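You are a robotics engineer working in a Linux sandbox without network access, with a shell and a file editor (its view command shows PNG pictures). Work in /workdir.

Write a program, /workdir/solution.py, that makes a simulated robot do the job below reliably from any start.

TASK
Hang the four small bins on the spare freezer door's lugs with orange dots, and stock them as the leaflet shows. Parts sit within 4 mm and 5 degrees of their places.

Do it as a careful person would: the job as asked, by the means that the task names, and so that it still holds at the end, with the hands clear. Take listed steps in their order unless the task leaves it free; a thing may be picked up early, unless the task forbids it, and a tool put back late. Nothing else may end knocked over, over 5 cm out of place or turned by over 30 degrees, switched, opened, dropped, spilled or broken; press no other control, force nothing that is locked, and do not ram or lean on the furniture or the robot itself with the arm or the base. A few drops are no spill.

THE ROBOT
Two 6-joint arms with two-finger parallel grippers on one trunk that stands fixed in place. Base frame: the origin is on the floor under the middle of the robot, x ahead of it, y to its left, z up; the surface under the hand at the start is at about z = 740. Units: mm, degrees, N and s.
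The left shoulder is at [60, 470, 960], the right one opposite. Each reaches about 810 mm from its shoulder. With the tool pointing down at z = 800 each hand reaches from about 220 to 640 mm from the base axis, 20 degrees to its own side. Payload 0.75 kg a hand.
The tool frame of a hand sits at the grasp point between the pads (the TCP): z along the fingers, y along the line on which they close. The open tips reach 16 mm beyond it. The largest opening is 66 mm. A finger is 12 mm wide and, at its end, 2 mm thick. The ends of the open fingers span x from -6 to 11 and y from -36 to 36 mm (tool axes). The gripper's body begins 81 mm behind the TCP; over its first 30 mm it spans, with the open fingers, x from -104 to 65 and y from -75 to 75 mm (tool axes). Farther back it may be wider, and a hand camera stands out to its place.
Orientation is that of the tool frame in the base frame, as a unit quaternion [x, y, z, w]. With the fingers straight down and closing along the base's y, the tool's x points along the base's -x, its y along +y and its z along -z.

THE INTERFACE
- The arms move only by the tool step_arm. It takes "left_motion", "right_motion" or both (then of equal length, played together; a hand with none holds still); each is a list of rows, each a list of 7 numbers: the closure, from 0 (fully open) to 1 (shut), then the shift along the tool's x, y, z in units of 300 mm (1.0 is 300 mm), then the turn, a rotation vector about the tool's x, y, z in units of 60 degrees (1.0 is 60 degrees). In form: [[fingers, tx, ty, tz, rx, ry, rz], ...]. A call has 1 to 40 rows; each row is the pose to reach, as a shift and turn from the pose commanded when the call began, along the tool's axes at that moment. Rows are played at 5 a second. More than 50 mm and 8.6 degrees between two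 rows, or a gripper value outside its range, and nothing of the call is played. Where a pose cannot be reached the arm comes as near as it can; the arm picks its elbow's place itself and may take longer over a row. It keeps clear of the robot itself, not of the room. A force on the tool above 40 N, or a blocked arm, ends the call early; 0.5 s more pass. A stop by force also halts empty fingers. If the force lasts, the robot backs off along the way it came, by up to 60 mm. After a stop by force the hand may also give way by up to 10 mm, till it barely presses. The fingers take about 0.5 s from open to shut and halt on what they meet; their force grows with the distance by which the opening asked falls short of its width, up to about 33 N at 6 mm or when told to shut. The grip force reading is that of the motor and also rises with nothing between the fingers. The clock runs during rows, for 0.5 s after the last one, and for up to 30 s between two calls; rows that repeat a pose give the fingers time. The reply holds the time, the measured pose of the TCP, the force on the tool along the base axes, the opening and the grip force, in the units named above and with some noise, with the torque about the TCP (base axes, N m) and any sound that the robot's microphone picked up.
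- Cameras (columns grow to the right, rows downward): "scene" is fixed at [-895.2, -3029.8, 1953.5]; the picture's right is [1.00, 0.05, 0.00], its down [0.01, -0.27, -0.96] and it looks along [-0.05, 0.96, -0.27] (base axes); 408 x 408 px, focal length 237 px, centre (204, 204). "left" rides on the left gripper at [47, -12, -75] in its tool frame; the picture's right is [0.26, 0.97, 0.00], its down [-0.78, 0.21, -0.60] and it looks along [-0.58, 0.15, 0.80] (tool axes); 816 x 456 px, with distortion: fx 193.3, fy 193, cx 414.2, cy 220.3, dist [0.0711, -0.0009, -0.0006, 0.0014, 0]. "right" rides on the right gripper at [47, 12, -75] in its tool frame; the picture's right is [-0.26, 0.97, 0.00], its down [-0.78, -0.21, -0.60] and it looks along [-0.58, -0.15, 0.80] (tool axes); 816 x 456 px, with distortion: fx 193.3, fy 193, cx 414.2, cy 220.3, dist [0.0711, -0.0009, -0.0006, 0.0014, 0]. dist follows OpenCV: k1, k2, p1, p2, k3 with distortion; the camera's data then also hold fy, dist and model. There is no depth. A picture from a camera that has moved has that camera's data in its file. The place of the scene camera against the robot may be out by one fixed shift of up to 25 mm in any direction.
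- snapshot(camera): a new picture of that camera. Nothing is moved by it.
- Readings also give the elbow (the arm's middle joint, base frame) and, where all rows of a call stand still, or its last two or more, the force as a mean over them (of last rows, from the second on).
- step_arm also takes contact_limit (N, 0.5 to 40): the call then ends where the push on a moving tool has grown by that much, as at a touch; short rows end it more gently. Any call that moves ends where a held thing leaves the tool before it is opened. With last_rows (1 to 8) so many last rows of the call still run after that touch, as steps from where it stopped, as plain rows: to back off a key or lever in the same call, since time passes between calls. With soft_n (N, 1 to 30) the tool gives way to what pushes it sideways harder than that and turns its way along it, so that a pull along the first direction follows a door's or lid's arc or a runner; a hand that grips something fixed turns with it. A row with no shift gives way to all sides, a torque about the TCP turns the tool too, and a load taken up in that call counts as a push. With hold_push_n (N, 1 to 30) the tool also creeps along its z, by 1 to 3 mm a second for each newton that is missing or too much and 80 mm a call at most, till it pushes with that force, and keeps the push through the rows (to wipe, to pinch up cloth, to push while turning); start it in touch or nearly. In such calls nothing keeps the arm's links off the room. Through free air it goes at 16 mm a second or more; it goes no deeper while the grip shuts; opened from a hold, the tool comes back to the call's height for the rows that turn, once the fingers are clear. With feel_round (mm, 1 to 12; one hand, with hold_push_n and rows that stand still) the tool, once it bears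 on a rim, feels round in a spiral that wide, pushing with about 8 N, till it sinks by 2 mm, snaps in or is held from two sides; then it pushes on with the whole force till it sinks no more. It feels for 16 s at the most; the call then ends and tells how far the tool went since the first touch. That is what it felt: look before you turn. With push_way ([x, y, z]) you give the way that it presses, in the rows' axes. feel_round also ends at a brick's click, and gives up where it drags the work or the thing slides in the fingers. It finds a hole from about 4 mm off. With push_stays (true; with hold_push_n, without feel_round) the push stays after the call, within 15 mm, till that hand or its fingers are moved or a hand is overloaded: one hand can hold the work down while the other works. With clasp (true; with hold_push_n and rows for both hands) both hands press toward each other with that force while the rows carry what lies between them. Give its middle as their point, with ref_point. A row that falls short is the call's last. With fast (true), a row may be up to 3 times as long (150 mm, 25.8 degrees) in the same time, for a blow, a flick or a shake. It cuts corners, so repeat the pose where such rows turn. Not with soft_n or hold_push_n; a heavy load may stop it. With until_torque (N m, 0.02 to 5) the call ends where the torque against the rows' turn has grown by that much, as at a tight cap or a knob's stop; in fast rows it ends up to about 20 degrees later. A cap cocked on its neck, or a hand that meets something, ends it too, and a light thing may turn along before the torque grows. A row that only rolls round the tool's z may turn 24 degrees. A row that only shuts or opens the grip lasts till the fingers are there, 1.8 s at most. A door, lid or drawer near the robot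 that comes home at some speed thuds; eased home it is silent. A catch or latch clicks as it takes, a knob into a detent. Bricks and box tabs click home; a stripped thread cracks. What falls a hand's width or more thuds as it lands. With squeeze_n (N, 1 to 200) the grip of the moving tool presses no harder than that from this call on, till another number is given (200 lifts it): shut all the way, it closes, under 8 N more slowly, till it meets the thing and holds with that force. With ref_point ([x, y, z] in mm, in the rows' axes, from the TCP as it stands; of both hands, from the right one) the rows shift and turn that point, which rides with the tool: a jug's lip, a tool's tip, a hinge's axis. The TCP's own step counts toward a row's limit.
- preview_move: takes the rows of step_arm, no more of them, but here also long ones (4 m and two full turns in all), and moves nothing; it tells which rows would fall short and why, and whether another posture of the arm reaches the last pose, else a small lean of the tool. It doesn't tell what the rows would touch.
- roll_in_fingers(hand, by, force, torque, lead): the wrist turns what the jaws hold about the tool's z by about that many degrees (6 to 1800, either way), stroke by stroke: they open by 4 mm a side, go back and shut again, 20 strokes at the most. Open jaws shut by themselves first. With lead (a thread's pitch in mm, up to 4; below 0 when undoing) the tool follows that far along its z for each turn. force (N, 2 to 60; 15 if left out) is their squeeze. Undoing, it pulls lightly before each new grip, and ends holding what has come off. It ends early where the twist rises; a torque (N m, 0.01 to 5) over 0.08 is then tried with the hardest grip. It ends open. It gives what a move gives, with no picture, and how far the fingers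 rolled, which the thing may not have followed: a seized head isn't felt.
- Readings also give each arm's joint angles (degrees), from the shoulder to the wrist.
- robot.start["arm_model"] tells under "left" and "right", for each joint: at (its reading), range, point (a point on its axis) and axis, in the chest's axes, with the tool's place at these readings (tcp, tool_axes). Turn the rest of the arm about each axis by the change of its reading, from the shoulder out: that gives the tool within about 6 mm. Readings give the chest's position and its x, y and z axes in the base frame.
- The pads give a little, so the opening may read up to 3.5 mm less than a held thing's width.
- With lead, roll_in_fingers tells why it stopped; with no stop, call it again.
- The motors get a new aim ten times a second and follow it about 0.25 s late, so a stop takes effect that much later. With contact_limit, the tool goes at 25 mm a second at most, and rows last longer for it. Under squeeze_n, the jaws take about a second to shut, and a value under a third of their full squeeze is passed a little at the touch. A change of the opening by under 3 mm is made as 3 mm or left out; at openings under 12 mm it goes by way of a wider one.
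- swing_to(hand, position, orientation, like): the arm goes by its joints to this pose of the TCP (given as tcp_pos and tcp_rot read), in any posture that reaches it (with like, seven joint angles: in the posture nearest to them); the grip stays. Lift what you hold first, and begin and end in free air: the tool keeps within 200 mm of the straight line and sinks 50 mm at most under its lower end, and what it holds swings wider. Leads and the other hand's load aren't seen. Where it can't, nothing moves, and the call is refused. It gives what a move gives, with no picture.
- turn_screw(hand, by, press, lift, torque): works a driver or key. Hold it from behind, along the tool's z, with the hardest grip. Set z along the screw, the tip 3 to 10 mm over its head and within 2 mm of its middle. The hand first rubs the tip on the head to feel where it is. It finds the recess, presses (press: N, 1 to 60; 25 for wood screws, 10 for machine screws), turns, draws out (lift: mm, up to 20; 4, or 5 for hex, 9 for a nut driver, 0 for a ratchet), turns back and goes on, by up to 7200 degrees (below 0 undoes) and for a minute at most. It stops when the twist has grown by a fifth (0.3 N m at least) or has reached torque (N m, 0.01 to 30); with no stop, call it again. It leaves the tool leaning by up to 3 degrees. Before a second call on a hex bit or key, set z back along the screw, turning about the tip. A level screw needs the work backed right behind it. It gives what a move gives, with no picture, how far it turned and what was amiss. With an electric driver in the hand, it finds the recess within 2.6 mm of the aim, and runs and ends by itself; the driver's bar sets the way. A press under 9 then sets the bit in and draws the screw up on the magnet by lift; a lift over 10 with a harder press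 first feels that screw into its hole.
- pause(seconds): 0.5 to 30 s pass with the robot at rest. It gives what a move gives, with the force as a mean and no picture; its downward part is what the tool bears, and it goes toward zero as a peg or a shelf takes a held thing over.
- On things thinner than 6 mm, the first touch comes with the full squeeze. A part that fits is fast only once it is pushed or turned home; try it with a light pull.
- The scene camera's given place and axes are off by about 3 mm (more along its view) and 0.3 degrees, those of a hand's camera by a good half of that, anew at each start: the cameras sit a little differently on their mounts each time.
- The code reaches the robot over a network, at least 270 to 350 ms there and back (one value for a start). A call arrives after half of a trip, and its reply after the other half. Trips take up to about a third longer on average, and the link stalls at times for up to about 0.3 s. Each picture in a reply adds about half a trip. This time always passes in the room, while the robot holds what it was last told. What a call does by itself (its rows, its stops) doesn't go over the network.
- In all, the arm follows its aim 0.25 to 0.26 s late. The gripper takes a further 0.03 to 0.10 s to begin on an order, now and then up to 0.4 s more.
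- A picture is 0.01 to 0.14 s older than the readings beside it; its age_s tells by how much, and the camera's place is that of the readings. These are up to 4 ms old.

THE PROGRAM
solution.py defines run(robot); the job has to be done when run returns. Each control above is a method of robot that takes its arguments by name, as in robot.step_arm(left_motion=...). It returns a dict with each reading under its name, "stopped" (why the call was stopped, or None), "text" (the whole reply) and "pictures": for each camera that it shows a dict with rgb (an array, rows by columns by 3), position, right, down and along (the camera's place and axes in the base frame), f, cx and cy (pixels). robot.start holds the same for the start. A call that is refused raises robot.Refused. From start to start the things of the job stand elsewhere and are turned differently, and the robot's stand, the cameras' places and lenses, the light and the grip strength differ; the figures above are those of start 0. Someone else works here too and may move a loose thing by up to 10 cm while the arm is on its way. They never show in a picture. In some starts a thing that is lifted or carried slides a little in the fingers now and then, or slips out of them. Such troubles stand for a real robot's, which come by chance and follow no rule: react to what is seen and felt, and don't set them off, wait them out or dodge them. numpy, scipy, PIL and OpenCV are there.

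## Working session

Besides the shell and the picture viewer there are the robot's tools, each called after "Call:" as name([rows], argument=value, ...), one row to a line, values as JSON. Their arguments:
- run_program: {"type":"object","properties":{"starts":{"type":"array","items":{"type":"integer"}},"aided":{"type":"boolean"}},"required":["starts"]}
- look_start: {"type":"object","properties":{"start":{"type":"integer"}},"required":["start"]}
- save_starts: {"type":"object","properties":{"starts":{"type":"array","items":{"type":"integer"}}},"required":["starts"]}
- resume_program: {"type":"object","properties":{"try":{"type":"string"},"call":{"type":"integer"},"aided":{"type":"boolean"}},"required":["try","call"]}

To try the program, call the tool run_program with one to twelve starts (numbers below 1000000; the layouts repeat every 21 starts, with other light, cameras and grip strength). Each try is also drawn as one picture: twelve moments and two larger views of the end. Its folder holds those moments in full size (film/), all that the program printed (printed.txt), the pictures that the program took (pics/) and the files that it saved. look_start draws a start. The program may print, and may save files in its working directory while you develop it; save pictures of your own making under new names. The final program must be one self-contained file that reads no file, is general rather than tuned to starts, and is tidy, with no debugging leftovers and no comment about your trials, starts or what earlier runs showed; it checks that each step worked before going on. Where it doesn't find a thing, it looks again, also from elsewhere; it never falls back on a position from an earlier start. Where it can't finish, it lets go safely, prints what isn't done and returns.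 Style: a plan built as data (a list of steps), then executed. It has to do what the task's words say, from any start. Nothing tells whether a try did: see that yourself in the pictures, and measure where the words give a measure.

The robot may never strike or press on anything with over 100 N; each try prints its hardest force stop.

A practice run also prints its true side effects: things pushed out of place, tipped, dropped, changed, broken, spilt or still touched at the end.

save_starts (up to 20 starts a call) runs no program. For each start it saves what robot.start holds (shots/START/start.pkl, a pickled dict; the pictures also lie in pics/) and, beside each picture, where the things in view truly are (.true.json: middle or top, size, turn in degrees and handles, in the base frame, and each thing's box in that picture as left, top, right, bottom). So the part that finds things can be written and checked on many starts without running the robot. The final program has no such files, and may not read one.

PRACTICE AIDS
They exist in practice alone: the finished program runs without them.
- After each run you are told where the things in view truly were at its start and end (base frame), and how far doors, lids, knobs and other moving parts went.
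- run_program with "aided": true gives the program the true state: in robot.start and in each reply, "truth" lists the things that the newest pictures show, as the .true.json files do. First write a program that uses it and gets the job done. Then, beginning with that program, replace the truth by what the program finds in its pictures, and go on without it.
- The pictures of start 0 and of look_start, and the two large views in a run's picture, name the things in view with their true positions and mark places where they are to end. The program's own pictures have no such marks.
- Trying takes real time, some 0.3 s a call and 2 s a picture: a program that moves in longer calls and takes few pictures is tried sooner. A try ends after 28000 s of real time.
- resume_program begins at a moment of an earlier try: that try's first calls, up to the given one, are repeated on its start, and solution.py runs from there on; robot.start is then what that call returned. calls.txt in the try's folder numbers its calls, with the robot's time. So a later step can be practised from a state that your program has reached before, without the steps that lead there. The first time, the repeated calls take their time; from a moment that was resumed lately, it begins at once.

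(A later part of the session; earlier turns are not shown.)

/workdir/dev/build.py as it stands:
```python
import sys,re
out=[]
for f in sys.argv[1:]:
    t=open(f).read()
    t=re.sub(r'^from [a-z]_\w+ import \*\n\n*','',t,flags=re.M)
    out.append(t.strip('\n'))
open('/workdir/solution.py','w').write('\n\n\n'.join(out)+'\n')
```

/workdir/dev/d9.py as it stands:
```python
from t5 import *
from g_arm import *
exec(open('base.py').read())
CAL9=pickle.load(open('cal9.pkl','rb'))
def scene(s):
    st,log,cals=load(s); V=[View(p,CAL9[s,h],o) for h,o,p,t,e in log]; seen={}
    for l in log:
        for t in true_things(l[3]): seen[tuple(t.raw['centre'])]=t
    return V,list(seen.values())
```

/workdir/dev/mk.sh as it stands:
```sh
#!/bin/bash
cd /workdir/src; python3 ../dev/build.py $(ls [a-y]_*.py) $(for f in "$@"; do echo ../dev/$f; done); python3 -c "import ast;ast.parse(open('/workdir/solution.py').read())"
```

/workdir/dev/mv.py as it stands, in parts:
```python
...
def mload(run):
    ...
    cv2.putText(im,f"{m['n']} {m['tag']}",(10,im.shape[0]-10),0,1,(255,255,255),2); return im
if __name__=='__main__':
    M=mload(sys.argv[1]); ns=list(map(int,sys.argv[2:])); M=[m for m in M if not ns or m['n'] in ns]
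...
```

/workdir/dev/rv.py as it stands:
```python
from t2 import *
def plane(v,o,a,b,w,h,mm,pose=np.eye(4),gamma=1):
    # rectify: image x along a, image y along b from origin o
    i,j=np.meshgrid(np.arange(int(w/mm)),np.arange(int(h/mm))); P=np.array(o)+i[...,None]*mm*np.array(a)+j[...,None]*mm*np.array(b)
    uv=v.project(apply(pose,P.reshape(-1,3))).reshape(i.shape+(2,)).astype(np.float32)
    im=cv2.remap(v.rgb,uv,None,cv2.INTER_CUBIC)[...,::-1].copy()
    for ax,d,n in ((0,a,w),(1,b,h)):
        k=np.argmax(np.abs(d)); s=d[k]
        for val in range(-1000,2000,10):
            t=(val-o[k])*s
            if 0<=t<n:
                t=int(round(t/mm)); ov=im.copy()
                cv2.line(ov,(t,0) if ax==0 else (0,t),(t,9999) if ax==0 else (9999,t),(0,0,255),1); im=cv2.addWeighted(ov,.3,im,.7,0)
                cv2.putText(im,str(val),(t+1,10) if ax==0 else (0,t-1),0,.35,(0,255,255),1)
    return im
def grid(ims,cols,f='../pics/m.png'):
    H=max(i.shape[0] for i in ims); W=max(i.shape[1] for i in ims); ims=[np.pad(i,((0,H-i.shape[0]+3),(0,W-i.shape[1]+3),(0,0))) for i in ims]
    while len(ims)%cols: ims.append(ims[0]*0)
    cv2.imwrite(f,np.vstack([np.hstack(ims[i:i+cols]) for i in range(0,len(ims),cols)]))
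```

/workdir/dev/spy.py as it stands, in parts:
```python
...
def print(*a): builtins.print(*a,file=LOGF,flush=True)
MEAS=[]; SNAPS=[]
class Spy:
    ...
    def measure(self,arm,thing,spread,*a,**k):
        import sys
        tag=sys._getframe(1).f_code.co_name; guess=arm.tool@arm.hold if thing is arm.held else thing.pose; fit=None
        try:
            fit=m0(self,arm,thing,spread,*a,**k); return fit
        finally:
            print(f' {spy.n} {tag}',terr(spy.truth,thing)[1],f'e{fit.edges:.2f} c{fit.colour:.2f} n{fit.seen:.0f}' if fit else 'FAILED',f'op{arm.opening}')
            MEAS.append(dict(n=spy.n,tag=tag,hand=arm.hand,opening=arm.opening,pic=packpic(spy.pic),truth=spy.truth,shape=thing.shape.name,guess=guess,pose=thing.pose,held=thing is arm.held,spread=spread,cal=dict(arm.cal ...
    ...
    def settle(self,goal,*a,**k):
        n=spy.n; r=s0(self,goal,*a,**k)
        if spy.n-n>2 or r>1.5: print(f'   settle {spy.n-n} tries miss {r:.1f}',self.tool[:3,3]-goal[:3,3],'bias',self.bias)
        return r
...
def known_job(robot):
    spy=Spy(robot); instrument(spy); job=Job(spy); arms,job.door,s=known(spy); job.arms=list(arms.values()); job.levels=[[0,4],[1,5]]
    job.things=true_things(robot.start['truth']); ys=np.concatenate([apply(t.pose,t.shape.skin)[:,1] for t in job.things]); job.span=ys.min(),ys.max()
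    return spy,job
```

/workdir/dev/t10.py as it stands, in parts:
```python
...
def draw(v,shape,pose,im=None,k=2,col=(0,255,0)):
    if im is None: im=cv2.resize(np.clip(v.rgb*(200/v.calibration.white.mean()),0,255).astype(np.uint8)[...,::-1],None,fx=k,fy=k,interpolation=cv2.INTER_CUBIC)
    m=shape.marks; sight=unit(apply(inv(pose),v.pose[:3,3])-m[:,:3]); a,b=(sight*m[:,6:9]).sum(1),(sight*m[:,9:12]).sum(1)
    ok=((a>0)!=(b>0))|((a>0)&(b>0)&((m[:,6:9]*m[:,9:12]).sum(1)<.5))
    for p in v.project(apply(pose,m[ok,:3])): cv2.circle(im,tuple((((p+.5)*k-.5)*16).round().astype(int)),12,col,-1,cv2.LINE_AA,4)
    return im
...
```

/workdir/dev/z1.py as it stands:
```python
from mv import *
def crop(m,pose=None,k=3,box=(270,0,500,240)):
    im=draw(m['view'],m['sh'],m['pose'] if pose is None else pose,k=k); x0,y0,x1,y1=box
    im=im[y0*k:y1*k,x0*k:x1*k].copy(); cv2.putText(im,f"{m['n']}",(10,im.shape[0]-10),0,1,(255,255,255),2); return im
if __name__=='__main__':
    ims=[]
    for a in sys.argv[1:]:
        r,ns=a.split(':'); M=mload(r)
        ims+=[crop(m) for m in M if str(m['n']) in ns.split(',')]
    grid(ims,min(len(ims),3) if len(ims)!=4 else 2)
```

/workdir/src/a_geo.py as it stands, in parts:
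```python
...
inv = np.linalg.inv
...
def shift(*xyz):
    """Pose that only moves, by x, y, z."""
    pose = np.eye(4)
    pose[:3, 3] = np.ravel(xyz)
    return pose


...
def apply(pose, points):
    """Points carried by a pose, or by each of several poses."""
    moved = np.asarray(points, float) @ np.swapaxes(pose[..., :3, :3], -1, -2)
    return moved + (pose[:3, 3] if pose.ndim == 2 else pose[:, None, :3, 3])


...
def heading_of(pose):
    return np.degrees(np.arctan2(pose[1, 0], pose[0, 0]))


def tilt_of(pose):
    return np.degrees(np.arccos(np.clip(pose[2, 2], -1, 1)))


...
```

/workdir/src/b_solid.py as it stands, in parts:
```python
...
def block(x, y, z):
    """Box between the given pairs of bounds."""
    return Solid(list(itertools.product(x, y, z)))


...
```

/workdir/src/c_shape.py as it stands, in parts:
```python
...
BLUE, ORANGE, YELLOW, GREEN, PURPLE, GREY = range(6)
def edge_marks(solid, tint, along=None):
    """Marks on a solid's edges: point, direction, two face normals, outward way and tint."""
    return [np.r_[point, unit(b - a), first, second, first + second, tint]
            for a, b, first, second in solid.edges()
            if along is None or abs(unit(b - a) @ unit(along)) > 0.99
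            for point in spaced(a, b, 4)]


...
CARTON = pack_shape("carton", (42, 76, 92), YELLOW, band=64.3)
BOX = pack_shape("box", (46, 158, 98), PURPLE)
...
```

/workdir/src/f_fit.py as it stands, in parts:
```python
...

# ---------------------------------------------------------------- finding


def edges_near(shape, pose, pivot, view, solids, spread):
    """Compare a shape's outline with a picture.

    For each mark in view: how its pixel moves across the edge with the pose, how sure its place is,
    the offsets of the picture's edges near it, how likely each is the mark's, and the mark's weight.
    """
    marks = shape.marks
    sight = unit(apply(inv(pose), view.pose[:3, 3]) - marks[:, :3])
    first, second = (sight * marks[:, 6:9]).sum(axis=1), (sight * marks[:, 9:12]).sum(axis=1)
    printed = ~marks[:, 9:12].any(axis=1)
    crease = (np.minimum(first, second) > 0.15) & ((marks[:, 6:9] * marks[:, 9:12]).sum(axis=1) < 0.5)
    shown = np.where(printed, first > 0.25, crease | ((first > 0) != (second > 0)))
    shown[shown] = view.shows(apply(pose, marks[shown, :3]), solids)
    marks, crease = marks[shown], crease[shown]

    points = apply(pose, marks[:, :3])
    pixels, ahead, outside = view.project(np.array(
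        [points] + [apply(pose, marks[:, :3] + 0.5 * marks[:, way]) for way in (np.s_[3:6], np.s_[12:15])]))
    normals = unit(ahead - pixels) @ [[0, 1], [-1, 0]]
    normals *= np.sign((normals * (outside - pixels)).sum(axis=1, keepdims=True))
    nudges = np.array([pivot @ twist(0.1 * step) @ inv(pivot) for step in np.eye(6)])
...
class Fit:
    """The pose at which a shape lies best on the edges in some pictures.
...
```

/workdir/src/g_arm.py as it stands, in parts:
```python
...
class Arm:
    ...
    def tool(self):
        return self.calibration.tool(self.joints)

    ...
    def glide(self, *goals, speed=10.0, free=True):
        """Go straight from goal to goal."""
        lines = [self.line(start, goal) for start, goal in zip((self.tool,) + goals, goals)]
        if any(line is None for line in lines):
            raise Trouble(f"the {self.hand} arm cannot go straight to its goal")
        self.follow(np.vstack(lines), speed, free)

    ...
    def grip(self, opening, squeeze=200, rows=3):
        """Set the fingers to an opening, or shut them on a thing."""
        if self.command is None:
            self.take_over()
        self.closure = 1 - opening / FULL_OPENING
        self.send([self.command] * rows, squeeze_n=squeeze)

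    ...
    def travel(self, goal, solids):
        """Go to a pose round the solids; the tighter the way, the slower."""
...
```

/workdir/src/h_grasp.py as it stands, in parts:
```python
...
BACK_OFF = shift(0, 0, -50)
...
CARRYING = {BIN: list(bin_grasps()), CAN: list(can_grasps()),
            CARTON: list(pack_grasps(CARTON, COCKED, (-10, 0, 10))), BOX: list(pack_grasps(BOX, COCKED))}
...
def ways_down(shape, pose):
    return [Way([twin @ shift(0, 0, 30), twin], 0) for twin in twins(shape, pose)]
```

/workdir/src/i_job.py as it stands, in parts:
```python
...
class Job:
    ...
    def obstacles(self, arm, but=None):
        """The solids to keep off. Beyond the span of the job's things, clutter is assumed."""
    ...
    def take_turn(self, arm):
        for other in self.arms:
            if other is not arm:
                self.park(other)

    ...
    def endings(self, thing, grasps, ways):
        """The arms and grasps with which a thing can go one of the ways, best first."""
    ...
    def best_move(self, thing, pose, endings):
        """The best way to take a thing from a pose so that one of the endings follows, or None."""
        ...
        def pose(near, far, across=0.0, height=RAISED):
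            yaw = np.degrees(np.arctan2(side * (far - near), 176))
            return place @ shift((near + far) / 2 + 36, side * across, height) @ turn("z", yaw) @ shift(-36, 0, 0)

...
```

View /workdir/pics/m.png

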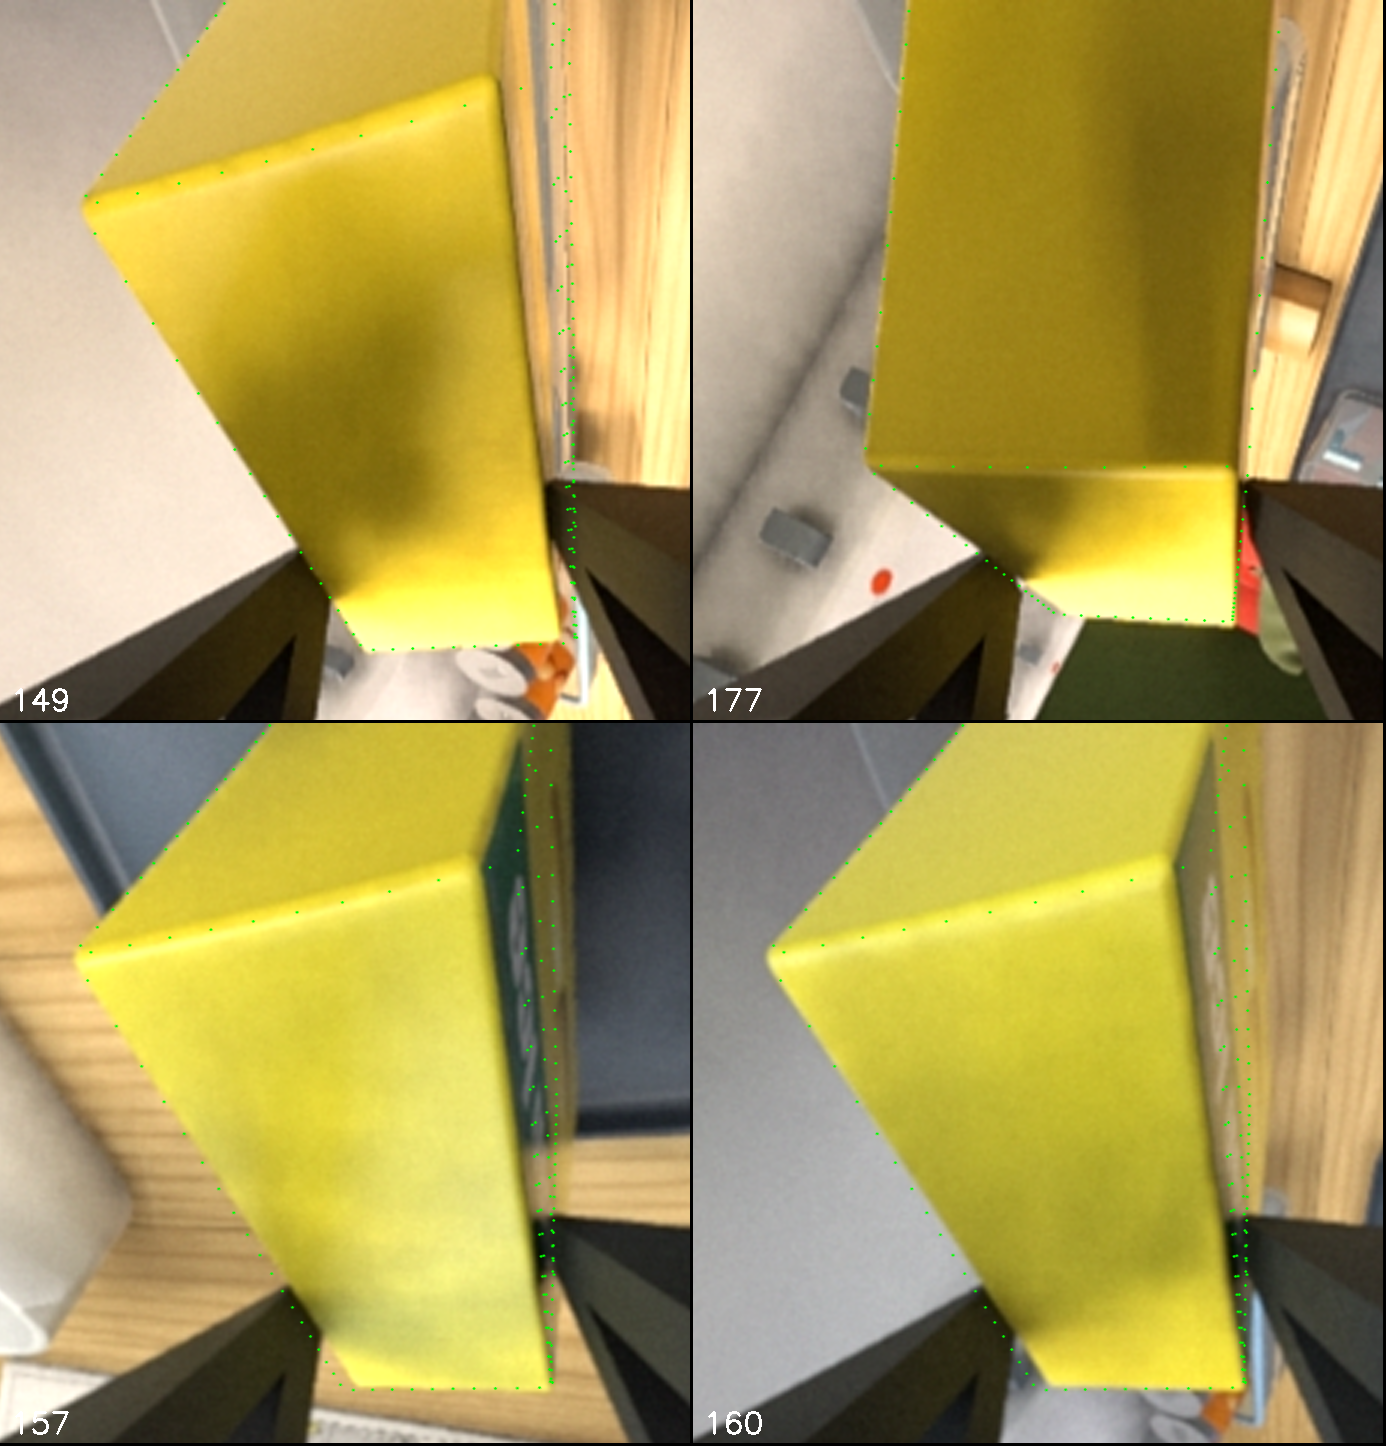

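```bash
cd /workdir/src && python3 - <<'E'
s=open('f_fit.py').read()
s=s.replace('''    crease = (np.minimum(first, second) > 0.15) & ((marks[:, 6:9] * marks[:, 9:12]).sum(axis=1) < 0.5)
    shown = np.where(printed, first > 0.25, crease | ((first > 0) != (second > 0)))
''','''    sharp = (marks[:, 6:9] * marks[:, 9:12]).sum(axis=1) < 0.5
    first, second = first > GRAZING * sharp, second > GRAZING * sharp
    crease = sharp & first & second
    shown = np.where(printed, first, crease | (first != second))
''')
s=s.replace('''# ---------------------------------------------------------------- finding

''','''# ---------------------------------------------------------------- finding

GRAZING = 0.25    # a face seen more obliquely than this cosine mirrors the room

''')
open('f_fit.py','w').write(s)
E
cd ../dev; cat > e1.py <<'E'
from mv import *
import f_fit,i_job
def rep(m,pose):
    r=m['true'].raw; mid=apply(pose,m['sh'].middle[:3,3]); sym=m['sh'].symmetry
    dy=((heading_of(pose)-r['yaw']-90+sym/2)%sym-sym/2) if sym else 0
    low=apply(pose,np.vstack([s.corners for s in m['sh'].solids]))[:,2]
    return np.r_[mid-r['centre'],dy,tilt_of(pose)-r['tilt']]
def pivot_of(m):
    return m['guess']@shift((inv(m['guess'])@m['view'].tool)[:3,3]) if m['held'] else None
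def allm(runs,shapes,held=None):
    for r in runs:
        for m in mload(r):
            m['run']=r
            if m['shape'] in shapes and (held is None or m['held']==held) and m['true']: yield m
if __name__=='__main__':
  for m in allm(['024_start0','024_start2','024_start3'],['carton']):
    t=time.time(); f=Fit(m['sh'],m['guess'],[m['view']],m['spread'],m['screens'],pivot_of(m))
    print(m['run'][-2:],m['n'],m['tag'],'guess',rep(m,m['guess']),'old',rep(m,m['pose']),'new',rep(m,f.pose),f'e{f.edges:.2f} {time.time()-t:.2f}s')
E
python3 e1.py
```

```text
t0 140 pick guess [0. 0. 0. 0. 0.] old [-0.5  0.1  0.3 -0.3  0. ] new [-0.8  0.1  0.2 -0.6  0. ] e0.89 0.08s
t0 145 pick guess [ 0.7  0.   1.2 -0.1 -1. ] old [-2.4 -0.6 -0.6 -0.1  0.5] new [-0.5 -0.1 -0.  -0.3 -0.4] e0.58 0.07s
t0 149 carry guess [-3.2  1.7  0.8 -0.3 -4.8] old [-3.9  0.1 -0.4 -0.4 -1.7] new [-5.3  1.1 -2.   0.3 -7.6] e0.64 0.07s
t0 151 carry guess [-3.8  0.  -0.2 -1.6 -2.1] old [-2.8  0.3 -0.4 -1.1 -0.8] new [-1.5  2.8 -2.2  0.4 -3.4] e0.74 0.07s
t0 163 let_go guess [-14.5  -3.1  -2.   -1.    0. ] old [ 0.9  0.5 -0.5 -0.2  0. ] new [ 0.9  0.5 -0.5 -0.2  0. ] e0.80 0.07s
t0 166 pick guess [0. 0. 0. 0. 0.] old [-0.6  0.1  0.7  0.2  0. ] new [-0.7  0.1  0.6 -0.4  0. ] e0.87 0.07s
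t0 173 pick guess [-0.2  0.3  0.8  0.5  0.4] old [-1.6 -2.5  0.1 -2.   1.3] new [-1.9 -3.8 -1.7 -0.2  0.7] e0.80 0.07s
t0 177 carry guess [ 0.1  3.3  0.4 -1.5  0.3] old [ 1.4  5.1 -0.3 -0.6  0.9] new [ 2.   5.7 -1.  -0.1  0.7] e0.80 0.07s
t0 184 let_go guess [-1.5  4.9 -2.  -1.  -1. ] old [ 0.  -0.6 -0.5 -0.8 -1. ] new [-0.3 -0.4 -0.3 -0.4 -1. ] e0.73 0.07s
t2 196 pick guess [0. 0. 0. 0. 0.] old [0.1 0.7 0.2 0.4 0. ] new [ 0.1  0.7  0.3 -0.   0. ] e0.93 0.07s
t2 200 pick guess [-0.8  0.7  0.8 -0.6 -0.3] old [ 0.5  1.  -0.5 -0.3  1.6] new [ 1.8  2.6 -1.8  0.4  1.3] e0.70 0.06s
t2 203 carry guess [-0.8  1.  -0.3 -0.9  1.8] old [-0.9  0.7 -0.6 -0.3  2.3] new [-1.9  2.2 -2.1 -0.2 -2.6] e0.65 0.06s
t2 221 let_go guess [-6.5 -0.1 -2.  -1.  -2. ] old [-6.5 -0.1 -2.  -1.  -2. ] new [-0.6  1.   0.  -0.7 -2. ] e0.50 0.07s
t3 151 pick guess [ 0. -1.  0.  0.  0.] old [ 0.1 -0.7  0.2  0.5  0. ] new [ 0.1 -0.8  0.1  0.2  0. ] e0.95 0.07s
t3 157 pick guess [-0.9 -1.   0.3 -0.6 -0.5] old [ 1.8 -3.6 -0.5 -2.5  3.3] new [ 2.8 -1.  -1.6 -0.3  1. ] e0.79 0.06s
t3 160 carry guess [ 2.2  2.8  0.5 -2.   3.5] old [ 2.3  1.8  0.6 -1.8  3.7] new [-0.4  2.2 -1.3 -0.2 -1.5] e0.65 0.06s
```

```bash
cd /workdir/dev; cat > e2.py <<'E'
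from e1 import *
import copy
def variant(sh,ix,iy,it,band=64.3):
    x,y,z=sh.size[0]/2,sh.size[1]/2,sh.size[2]; s=copy.copy(sh)
    marks=edge_marks(block((ix-x,x-ix),(iy-y,y-iy),(1,z-it)),sh.tint)
    s.marks=np.vstack([marks]+[sh.marks[sh.marks[:,15]==GREEN]]); return s
M=list(allm(['024_start0','024_start2','024_start3'],['carton']))
for ix,iy,it in [(.35,.35,.8),(.7,.35,.8),(1,.35,.8),(1,1,.8),(1.3,1,.8),(1,1,.3),(1,0,.8),(1,1,1.3)]:
    s=variant(CARTON,ix,iy,it); E=[]
    for m in M:
        f=Fit(s,m['guess'],[m['view']],m['spread'],m['screens'],pivot_of(m)); f=Fit(s,f.pose,[m['view']],m['spread'],m['screens'],pivot_of(m)); E.append(np.r_[rep(m,f.pose),f.edges*10,m['held']])
    E=np.array(E); h=E[:,-1]>0
    print(ix,iy,it,'held',np.sqrt((E[h,:-1]**2).mean(0)),E[h,2].mean().round(1),'stand',np.sqrt((E[~h,:-1]**2).mean(0)),E[~h,2].mean().round(1))
E
python3 e2.py; cat > z2.py <<'E'
from e1 import *
from z1 import crop
M=[m for m in allm(['024_start0','024_start2','024_start3'],['carton'],True) if m['tag']=='pick']
ims=[]
for m in M:
    f=Fit(m['sh'],m['guess'],[m['view']],m['spread'],m['screens'],pivot_of(m)); k=3
    im=draw(m['view'],m['sh'],m['guess'],k=k,col=(0,0,255)); im=draw(m['view'],m['sh'],f.pose,im,k=k,col=(255,0,0)); ims.append(im[:240*k,270*k:500*k])
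grid(ims,2)
E
sed -i 's/astype(int)),12,col/astype(int)),int(8*k+4),col/' t10.py; python3 z2.py
```

```text
0.35 0.35 0.8 held [2.5 2.9 1.8 0.6 3.1 7.1] -1.7 stand [0.6 0.6 0.4 0.4 0.8 8.2] 0.2
0.7 0.35 0.8 held [1.6 2.5 1.3 0.6 1.8 7.5] -1.1 stand [0.4 0.8 0.9 0.4 0.8 8.2] 0.7
1 0.35 0.8 held [1.4 2.  0.9 0.5 1.4 7.6] -0.7 stand [0.5 1.1 1.2 0.5 0.8 8. ] 1.0
1 1 0.8 held [1.6 1.8 0.8 0.6 1.7 7.4] -0.5 stand [1.2 1.5 2.  0.4 0.8 8.2] 1.8
1.3 1 0.8 held [1.7 1.3 0.6 0.5 1.3 7.6] -0.0 stand [1.4 1.8 2.3 0.4 0.8 7.9] 2.1
1 1 0.3 held [1.6 1.8 1.2 0.6 1.8 7.3] -1.0 stand [1.1 1.4 1.6 0.3 0.8 8.3] 1.3
1 0 0.8 held [1.2 2.1 1.  0.5 1.2 7.6] -0.8 stand [0.3 1.1 0.9 0.6 0.8 7.7] 0.6
1 1 1.3 held [1.6 1.8 0.7 0.5 1.6 7.4] 0.0 stand [1.3 1.6 2.4 0.4 0.8 8.2] 2.3
```

View /workdir/pics/m.png

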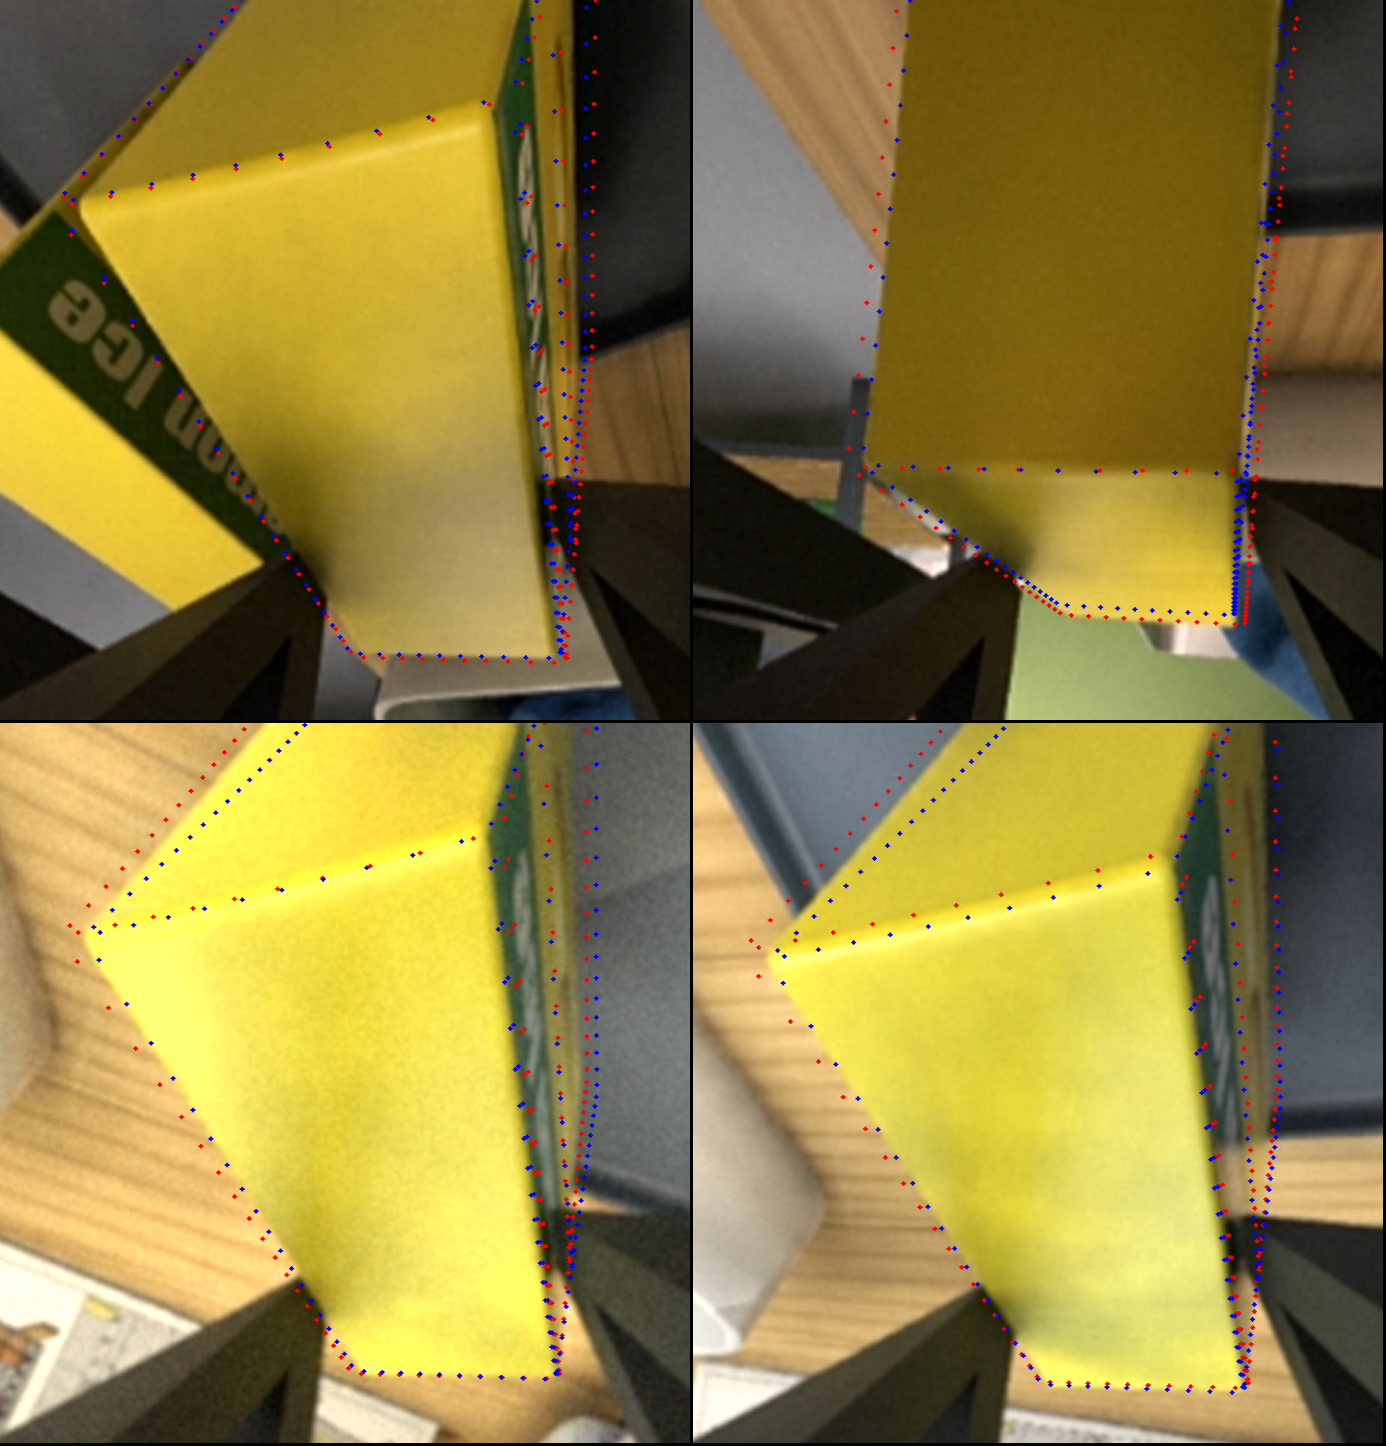

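```bash
cd /workdir/dev; cat > ex11.py <<'E'
def run(robot):
    spy,job=known_job(robot)
    try:
      for shape in (CARTON,BOX):
        loose=[t for t in job.things if t.shape is shape]
        best=None
        for t in loose:
            m=job.best_move(t,t.pose,job.endings(t,{shape:[g for g in CARRYING[shape][::3] if abs(g.pose[1,2])<.6]},ways_down(shape,t.pose)))
            if m: best=m; break
        arm,thing,grasp=best.arm,best.thing,best.grasp; job.take_turn(arm); thing.pose=best.pose
        arm.grip(grasp.coming); arm.travel(thing.pose@grasp.pose@BACK_OFF,job.obstacles(arm)); job.measure(arm,thing,(6,6,.7,.01,.01,6))
        goal=thing.pose@grasp.pose; arm.glide(goal); arm.settle(goal,heights=1)
        def ms():
            p=thing.pose
            try: job.measure(arm,thing,(1,1,3,1,1,1))
            except Trouble: pass
            thing.pose=p
        ms()
        for n in (6,15,200):
            arm.grip(0,n,rows=8); ms()
        arm.grip(66); ms(); arm.glide(arm.tool@BACK_OFF)
    except Exception: print(traceback.format_exc()[-600:])
    pickle.dump(MEAS,open('meas.pkl','wb')); builtins.print(open('log.txt').read())
E
./mk.sh base.py spy.py ex11.py
```

```text
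(no output)
```

Call:
run_program(starts=[0,3], aided=true)

```text
start 0: the program ran to its end; ended at 70 s after 34 calls; force stops 0; side effects: freeze pops broken; picture: runs/025_start0/film.png
truly, at the start (base frame, mm): small door bin middle [397.0, 451.0, 774.0], turned -90.0 degrees; small door bin middle [397.0, 239.0, 774.0], turned -90.0 degrees; small door bin middle [503.0, 451.0, 774.0], turned -90.0 degrees; small door bin middle [503.0, 239.0, 774.0], turned -90.0 degrees; peach nectar can middle [399.0, 35.0, 793.0], turned -110.0 degrees; peach nectar can middle [399.0, -49.0, 793.0], turned -85.0 degrees; peach nectar can middle [410.0, -142.0, 793.0], turned 116.0 degrees; lemon ice carton middle [399.0, -233.0, 790.0], turned -87.0 degrees; lemon ice carton middle [475.0, -233.0, 790.0], turned 76.0 degrees; freeze pop box middle [499.0, -35.0, 793.0], turned -88.0 degrees; blue t-shirt middle [490.0, -495.0, 779.0], its own corners (two of the hem, then the upper outer ends) [[409.0, -490.0, 746.0], [485.0, -472.0, 745.0], [506.0, -593.0, 745.0], [429.0, -422.0, 747.0]], the middle of its top edge [582.0, -548.0, 746.0], 17% lying open; white tub middle [481.0, -505.0, 777.0], turned -90.0 degrees
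truly, at the end (base frame, mm): small door bin middle [397.0, 451.0, 774.0], turned -90.0 degrees; small door bin middle [397.0, 239.0, 774.0], turned -90.0 degrees; small door bin middle [503.0, 451.0, 774.0], turned -90.0 degrees; small door bin middle [503.0, 239.0, 774.0], turned -90.0 degrees; peach nectar can middle [399.0, 35.0, 793.0], turned -110.0 degrees; peach nectar can middle [399.0, -49.0, 793.0], turned -85.0 degrees; peach nectar can middle [410.0, -142.0, 793.0], turned 116.0 degrees; lemon ice carton middle [399.0, -233.0, 790.0], turned -87.0 degrees; lemon ice carton middle [475.0, -233.0, 790.0], turned 76.0 degrees; freeze pop box middle [502.0, -34.0, 793.0], turned -87.0 degrees; stock tray middle [451.0, -105.0, 747.0], turned -90.0 degrees; spare freezer door middle [685.0, 116.0, 981.0], turned -90.0 degrees; bin tray middle [451.0, 345.0, 747.0], turned -90.0 degrees
 6 run true[ 399. -233.  790.] yaw3 tilt0/0 err[-0.7  0.3  0.2] dyaw0.1 tilt0.0 e0.86 c0.90 n58 op65.9
 10 ms true[ 399. -233.  790.] yaw3 tilt0/0 err[-0.5  0.2  0.1] dyaw0.1 tilt0.1 e0.80 c0.90 n58 op65.9
 12 ms true[ 400. -233.  790.] yaw3 tilt0/0 err[-1.2  1.1 -0.8] dyaw0.5 tilt1.2 e0.75 c0.89 n49 op42.5
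 14 ms true[ 399. -233.  790.] yaw3 tilt0/0 err[-0.6  1.1 -1.2] dyaw0.4 tilt1.4 e0.66 c0.89 n48 op41.8
 16 ms true[ 399. -233.  790.] yaw3 tilt0/0 err[-0.2  1.3 -1.1] dyaw-0.6 tilt1.4 e0.57 c0.89 n48 op40.7
 18 ms true[ 399. -233.  790.] yaw3 tilt0/0 err[-0.2  0.2  0.2] dyaw0.2 tilt0.3 e0.81 c0.90 n58 op65.5
 22 run true[499. -35. 793.] yaw2 tilt0/0 err[-0.4 -0.7 -0.6] dyaw-0.3 tilt0.0 e0.83 c0.84 n87 op65.5
 25 ms true[499. -35. 793.] yaw2 tilt0/0 err[-0.4 -0.7 -0.7] dyaw-0.2 tilt0.4 e0.95 c0.84 n81 op65.5
 27 ms true[499. -35. 793.] yaw2 tilt0/0 err[-0.2 -3.  -3. ] dyaw-0.2 tilt0.7 e0.91 c0.83 n72 op46.6
 29 ms true[500. -35. 793.] yaw2 tilt0/0 err[-1.  -5.  -4.7] dyaw-0.1 tilt1.1 e0.87 c0.83 n73 op45.1
 31 ms true[500. -35. 794.] yaw3 tilt2/1 err[ 0.7 -1.  -1.5] dyaw-0.3 tilt0.9 e0.59 c0.54 n61 op38.5
 33 ms true[502. -34. 793.] yaw3 tilt0/0 err[-3.6 -1.7 -1. ] dyaw-0.2 tilt0.3 e0.50 c0.57 n82 op65.9

start 3: the program ran to its end; ended at 67 s after 35 calls; force stops 0; side effects: none; picture: runs/025_start3/film.png
truly, at the start (base frame, mm): small door bin middle [397.0, 451.0, 774.0], turned -90.0 degrees; small door bin middle [397.0, 239.0, 774.0], turned -90.0 degrees; small door bin middle [503.0, 451.0, 774.0], turned -90.0 degrees; small door bin middle [503.0, 239.0, 774.0], turned -90.0 degrees; peach nectar can middle [416.0, 29.0, 793.0], turned 111.0 degrees; peach nectar can middle [391.0, -63.0, 793.0], turned -84.0 degrees; peach nectar can middle [376.0, -161.0, 793.0], turned -92.0 degrees; lemon ice carton middle [395.0, -247.0, 790.0], turned -86.0 degrees; lemon ice carton middle [488.0, -201.0, 790.0], turned 5.0 degrees; freeze pop box middle [491.0, -46.0, 793.0], turned -87.0 degrees; blue t-shirt middle [490.0, -495.0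, 779.0], its own corners (two of the hem, then the upper outer ends) [[409.0, -490.0, 746.0], [485.0, -472.0, 745.0], [506.0, -593.0, 745.0], [429.0, -422.0, 747.0]], the middle of its top edge [582.0, -548.0, 746.0], 17% lying open; white tub middle [481.0, -505.0, 777.0], turned -90.0 degrees
truly, at the end (base frame, mm): small door bin middle [397.0, 451.0, 774.0], turned -90.0 degrees; small door bin middle [397.0, 239.0, 774.0], turned -90.0 degrees; small door bin middle [503.0, 451.0, 774.0], turned -90.0 degrees; small door bin middle [503.0, 239.0, 774.0], turned -90.0 degrees; peach nectar can middle [416.0, 29.0, 793.0], turned 111.0 degrees; peach nectar can middle [391.0, -63.0, 793.0], turned -84.0 degrees; peach nectar can middle [376.0, -161.0, 793.0], turned -92.0 degrees; lemon ice carton middle [396.0, -247.0, 790.0], turned -86.0 degrees; lemon ice carton middle [488.0, -201.0, 790.0], turned 5.0 degrees; freeze pop box middle [492.0, -46.0, 793.0], turned -86.0 degrees; stock tray middle [445.0, -117.0, 747.0], turned -89.0 degrees; spare freezer door middle [685.0, 116.0, 981.0], turned -90.0 degrees; bin tray middle [451.0, 345.0, 747.0], turned -90.0 degrees
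 6 run true[ 395. -247.  790.] yaw4 tilt0/0 err[0.6 0.7 0.3] dyaw0.4 tilt0.0 e0.88 c0.89 n58 op66.0
 10 ms true[ 395. -247.  790.] yaw4 tilt0/0 err[0.6 0.8 0.4] dyaw0.4 tilt0.2 e0.80 c0.88 n58 op66.0
 12 ms true[ 396. -247.  790.] yaw4 tilt0/0 err[-0.4  1.  -0.5] dyaw0.6 tilt0.5 e0.70 c0.87 n51 op43.1
 14 ms true[ 396. -247.  790.] yaw4 tilt0/0 err[-0.2  1.7 -1. ] dyaw1.1 tilt1.6 e0.73 c0.87 n49 op42.0
 16 ms true[ 396. -247.  790.] yaw4 tilt0/0 err[-0.6  2.  -1.2] dyaw0.5 tilt1.2 e0.67 c0.87 n48 op41.4
 18 ms true[ 396. -247.  790.] yaw4 tilt0/0 err[-0.1  0.7  0.2] dyaw0.4 tilt0.1 e0.83 c0.88 n58 op66.0
 22 run true[491. -46. 793.] yaw3 tilt0/0 err[-0.5 -0.7  0.6] dyaw0.6 tilt0.0 e0.87 c0.88 n82 op66.0
 26 ms true[491. -46. 793.] yaw3 tilt0/0 err[-0.5 -0.5  0.4] dyaw0.2 tilt0.4 e0.90 c0.88 n77 op66.0
 28 ms true[490. -47. 793.] yaw3 tilt0/0 err[-0.3  1.6 -0.9] dyaw0.5 tilt0.3 e0.86 c0.88 n70 op46.6
 30 ms true[490. -47. 793.] yaw4 tilt0/0 err[-0.1  2.  -1.8] dyaw-0.5 tilt1.0 e0.76 c0.88 n69 op45.2
 32 ms true[491. -46. 793.] yaw4 tilt1/1 err[-0.8  0.8 -2.1] dyaw-0.6 tilt2.2 e0.78 c0.88 n69 op44.6
 34 ms true[492. -46. 793.] yaw4 tilt0/0 err[-0.8 -0.5  0.7] dyaw-0.7 tilt0.7 e0.91 c0.88 n78 op65.6
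```

```bash
cd /workdir/dev; cat > z3.py <<'E'
from e1 import *
M=[m for m in mload('025_start0') if m['n'] in (10,12,16,25,27,31)]
ims=[]
for m in M:
    k=2; im=draw(m['view'],m['sh'],m['guess'],k=k,col=(0,0,255)); ims.append(im[:260*k,250*k:520*k])
grid(ims,3)
E
python3 z3.py
```

```text
(no output)
```

View /workdir/pics/m.png

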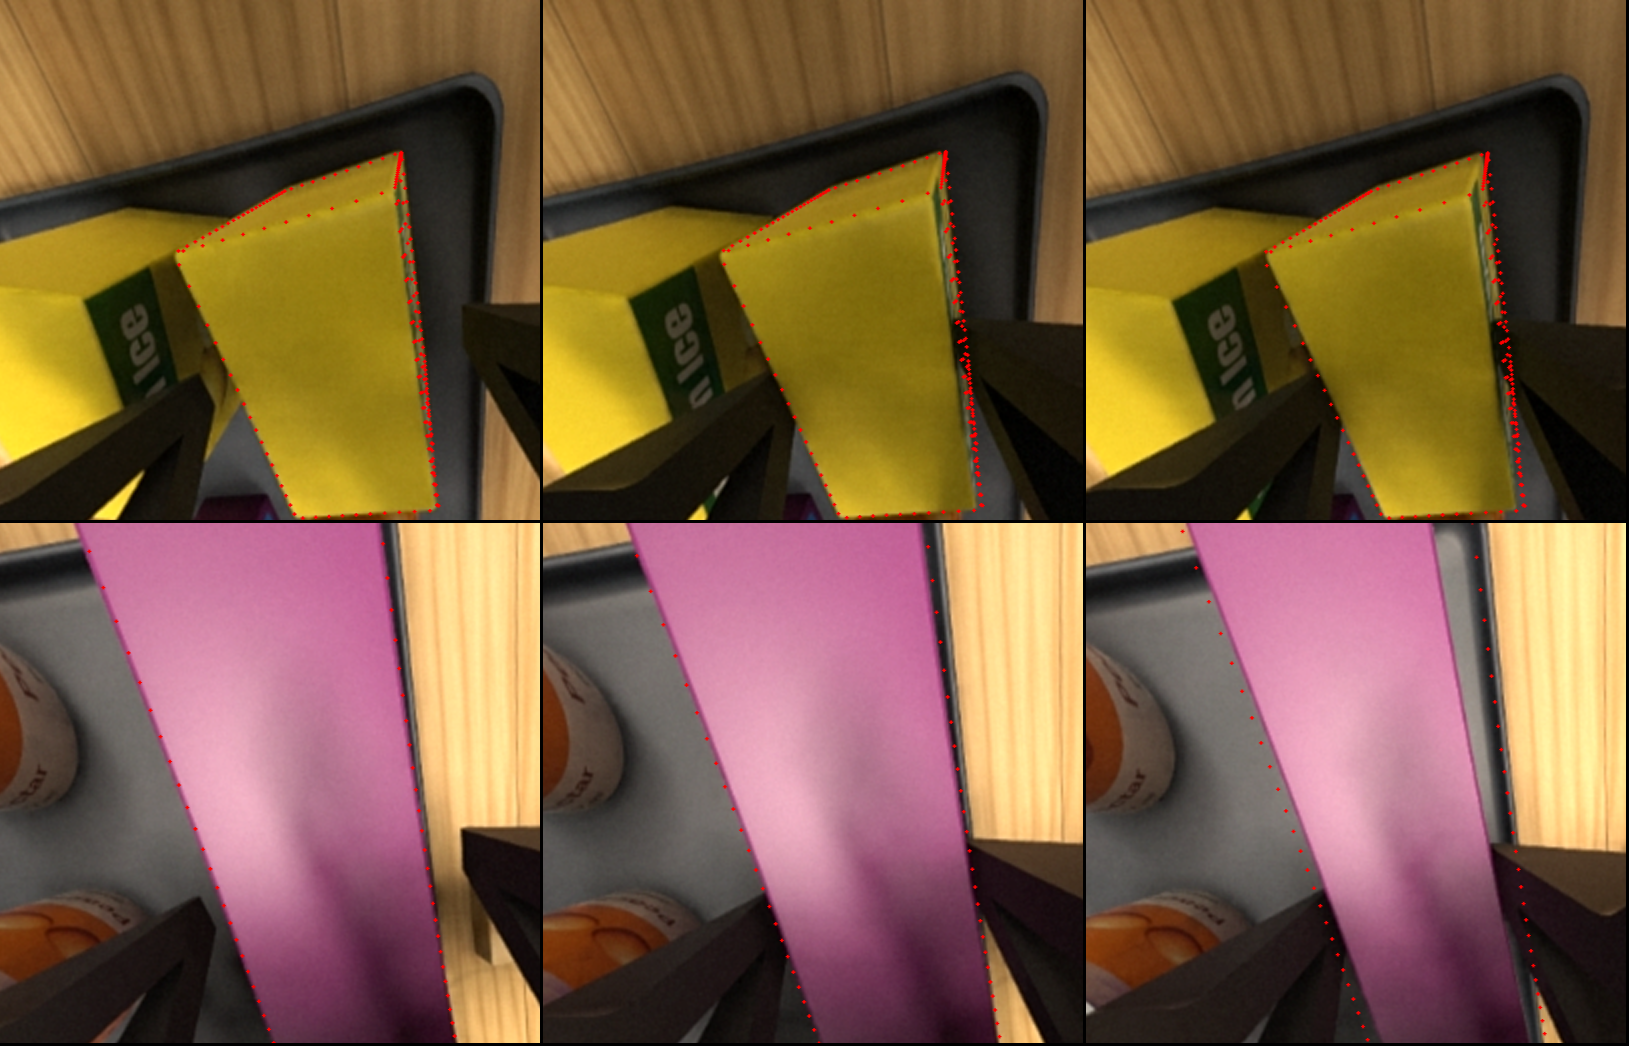

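```bash
cd /workdir/dev; cat > e3.py <<'E'
from e1 import *
import copy
def variant(sh,top,bot):
    x,y,z=sh.size[0]/2,sh.size[1]/2,sh.size[2]; s=copy.copy(sh); m=sh.marks.copy()
    m[:,0]*=1-(bot+(top-bot)*m[:,2]/z)/2/x; s.marks=m; return s
for run in ('025_start0','025_start3'):
  M=mload(run)
  for m in M:
    if m['tag']!='ms': continue
    res=[]
    for top in np.arange(0,5.1,.5):
      for fr in (1,0):
        s=variant(m['sh'],top,top*fr); f=Fit(s,m['guess'],[m['view']],(2,.3,.3,.3,1.5,.5),m['screens']); res.append((f.edges,top,fr,rep(m,f.pose)))
    print(run[-1],m['n'],m['shape'],m['opening'],*[f'| {e:.2f} top{t} f{fr} {r}' for e,t,fr,r in [max([r for r in res if r[2]==k],key=lambda r:r[0]) for k in (1,0)]])
E
python3 e3.py
```

```text
0 10 carton 65.9 | 0.80 top0.5 f1 [0.1 0.2 0.3 0.1 0.9] | 0.81 top0.5 f0 [0.1 0.2 0.3 0.1 0.9]
0 12 carton 42.5 | 0.77 top1.5 f1 [-0.5  0.2  0.2  0.1  0.6] | 0.75 top1.0 f0 [-1.   0.3  0.1  0.2  0.2]
0 14 carton 41.8 | 0.75 top2.0 f1 [0.1 0.1 0.1 0.2 0.3] | 0.77 top2.0 f0 [0.1 0.1 0.1 0.2 0.3]
0 16 carton 40.7 | 0.76 top2.0 f1 [-0.7  0.2  0.   0.2  0.9] | 0.77 top3.0 f0 [0.3 0.2 0.2 0.2 0.7]
0 18 carton 65.5 | 0.81 top0.0 f1 [-0.1  0.2  0.2  0.2  0.2] | 0.81 top0.0 f0 [-0.1  0.2  0.2  0.2  0.2]
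0 25 box 65.5 | 0.95 top0.0 f1 [-0.5 -0.8 -0.6 -0.2  0.2] | 0.95 top0.0 f0 [-0.5 -0.8 -0.6 -0.2  0.2]
0 27 box 46.6 | 0.92 top1.5 f1 [-0.3 -0.7 -0.6 -0.3  0.2] | 0.92 top1.5 f0 [-0.3 -0.7 -0.6 -0.3  0.2]
0 29 box 45.1 | 0.88 top2.5 f1 [-1.1 -0.9 -0.4 -0.1  0.3] | 0.88 top2.5 f0 [-1.1 -0.9 -0.5 -0.1  0.3]
0 31 box 38.5 | 0.62 top0.0 f1 [ 1.6 -0.7 -1.5 -0.3 -1.8] | 0.62 top0.0 f0 [ 1.6 -0.7 -1.5 -0.3 -1.8]
0 33 box 65.9 | 0.93 top5.0 f1 [-1.7 -1.6 -0.9 -0.3  0.9] | 0.93 top5.0 f0 [-1.8 -1.7 -0.9 -0.3  0.9]
3 10 carton 66.0 | 0.80 top0.5 f1 [1.2 0.8 0.5 0.3 1.1] | 0.80 top1.0 f0 [1.8 0.8 0.6 0.3 2. ]
3 12 carton 43.1 | 0.75 top0.5 f1 [-0.4  0.6  0.   0.3  0.2] | 0.75 top0.5 f0 [-0.5  0.6  0.   0.3  0.2]
3 14 carton 42.0 | 0.76 top1.5 f1 [0.3 0.6 0.2 0.6 0.2] | 0.76 top1.5 f0 [0.3 0.6 0.2 0.6 0.2]
3 16 carton 41.4 | 0.76 top1.5 f1 [-0.7  0.7  0.1  0.6  0.7] | 0.76 top1.5 f0 [-0.7  0.8  0.1  0.6  0.7]
3 18 carton 66.0 | 0.83 top0.5 f1 [0.5 0.7 0.3 0.3 1.1] | 0.83 top0.5 f0 [0.5 0.7 0.3 0.3 1. ]
3 26 box 66.0 | 0.91 top0.0 f1 [-0.6 -0.8  0.5  0.3  0.3] | 0.91 top0.0 f0 [-0.6 -0.8  0.5  0.3  0.3]
3 28 box 46.6 | 0.86 top0.0 f1 [-1.6  0.2  0.3  0.1  1.4] | 0.86 top0.0 f0 [-1.6  0.2  0.3  0.1  1.4]
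3 30 box 45.2 | 0.85 top1.5 f1 [-1.   0.1  0.2 -0.6  1. ] | 0.86 top1.0 f0 [-1.5  0.1  0.1 -0.6  1.8]
3 32 box 44.6 | 0.90 top3.0 f1 [ 0.3 -0.7  0.7 -0.6 -0.2] | 0.89 top2.5 f0 [-0.4 -0.7  0.6 -0.6 -0.8]
3 34 box 65.6 | 0.92 top0.0 f1 [-0.6 -0.7  0.6 -0.6  0.4] | 0.92 top0.0 f0 [-0.6 -0.7  0.6 -0.6  0.4]
```

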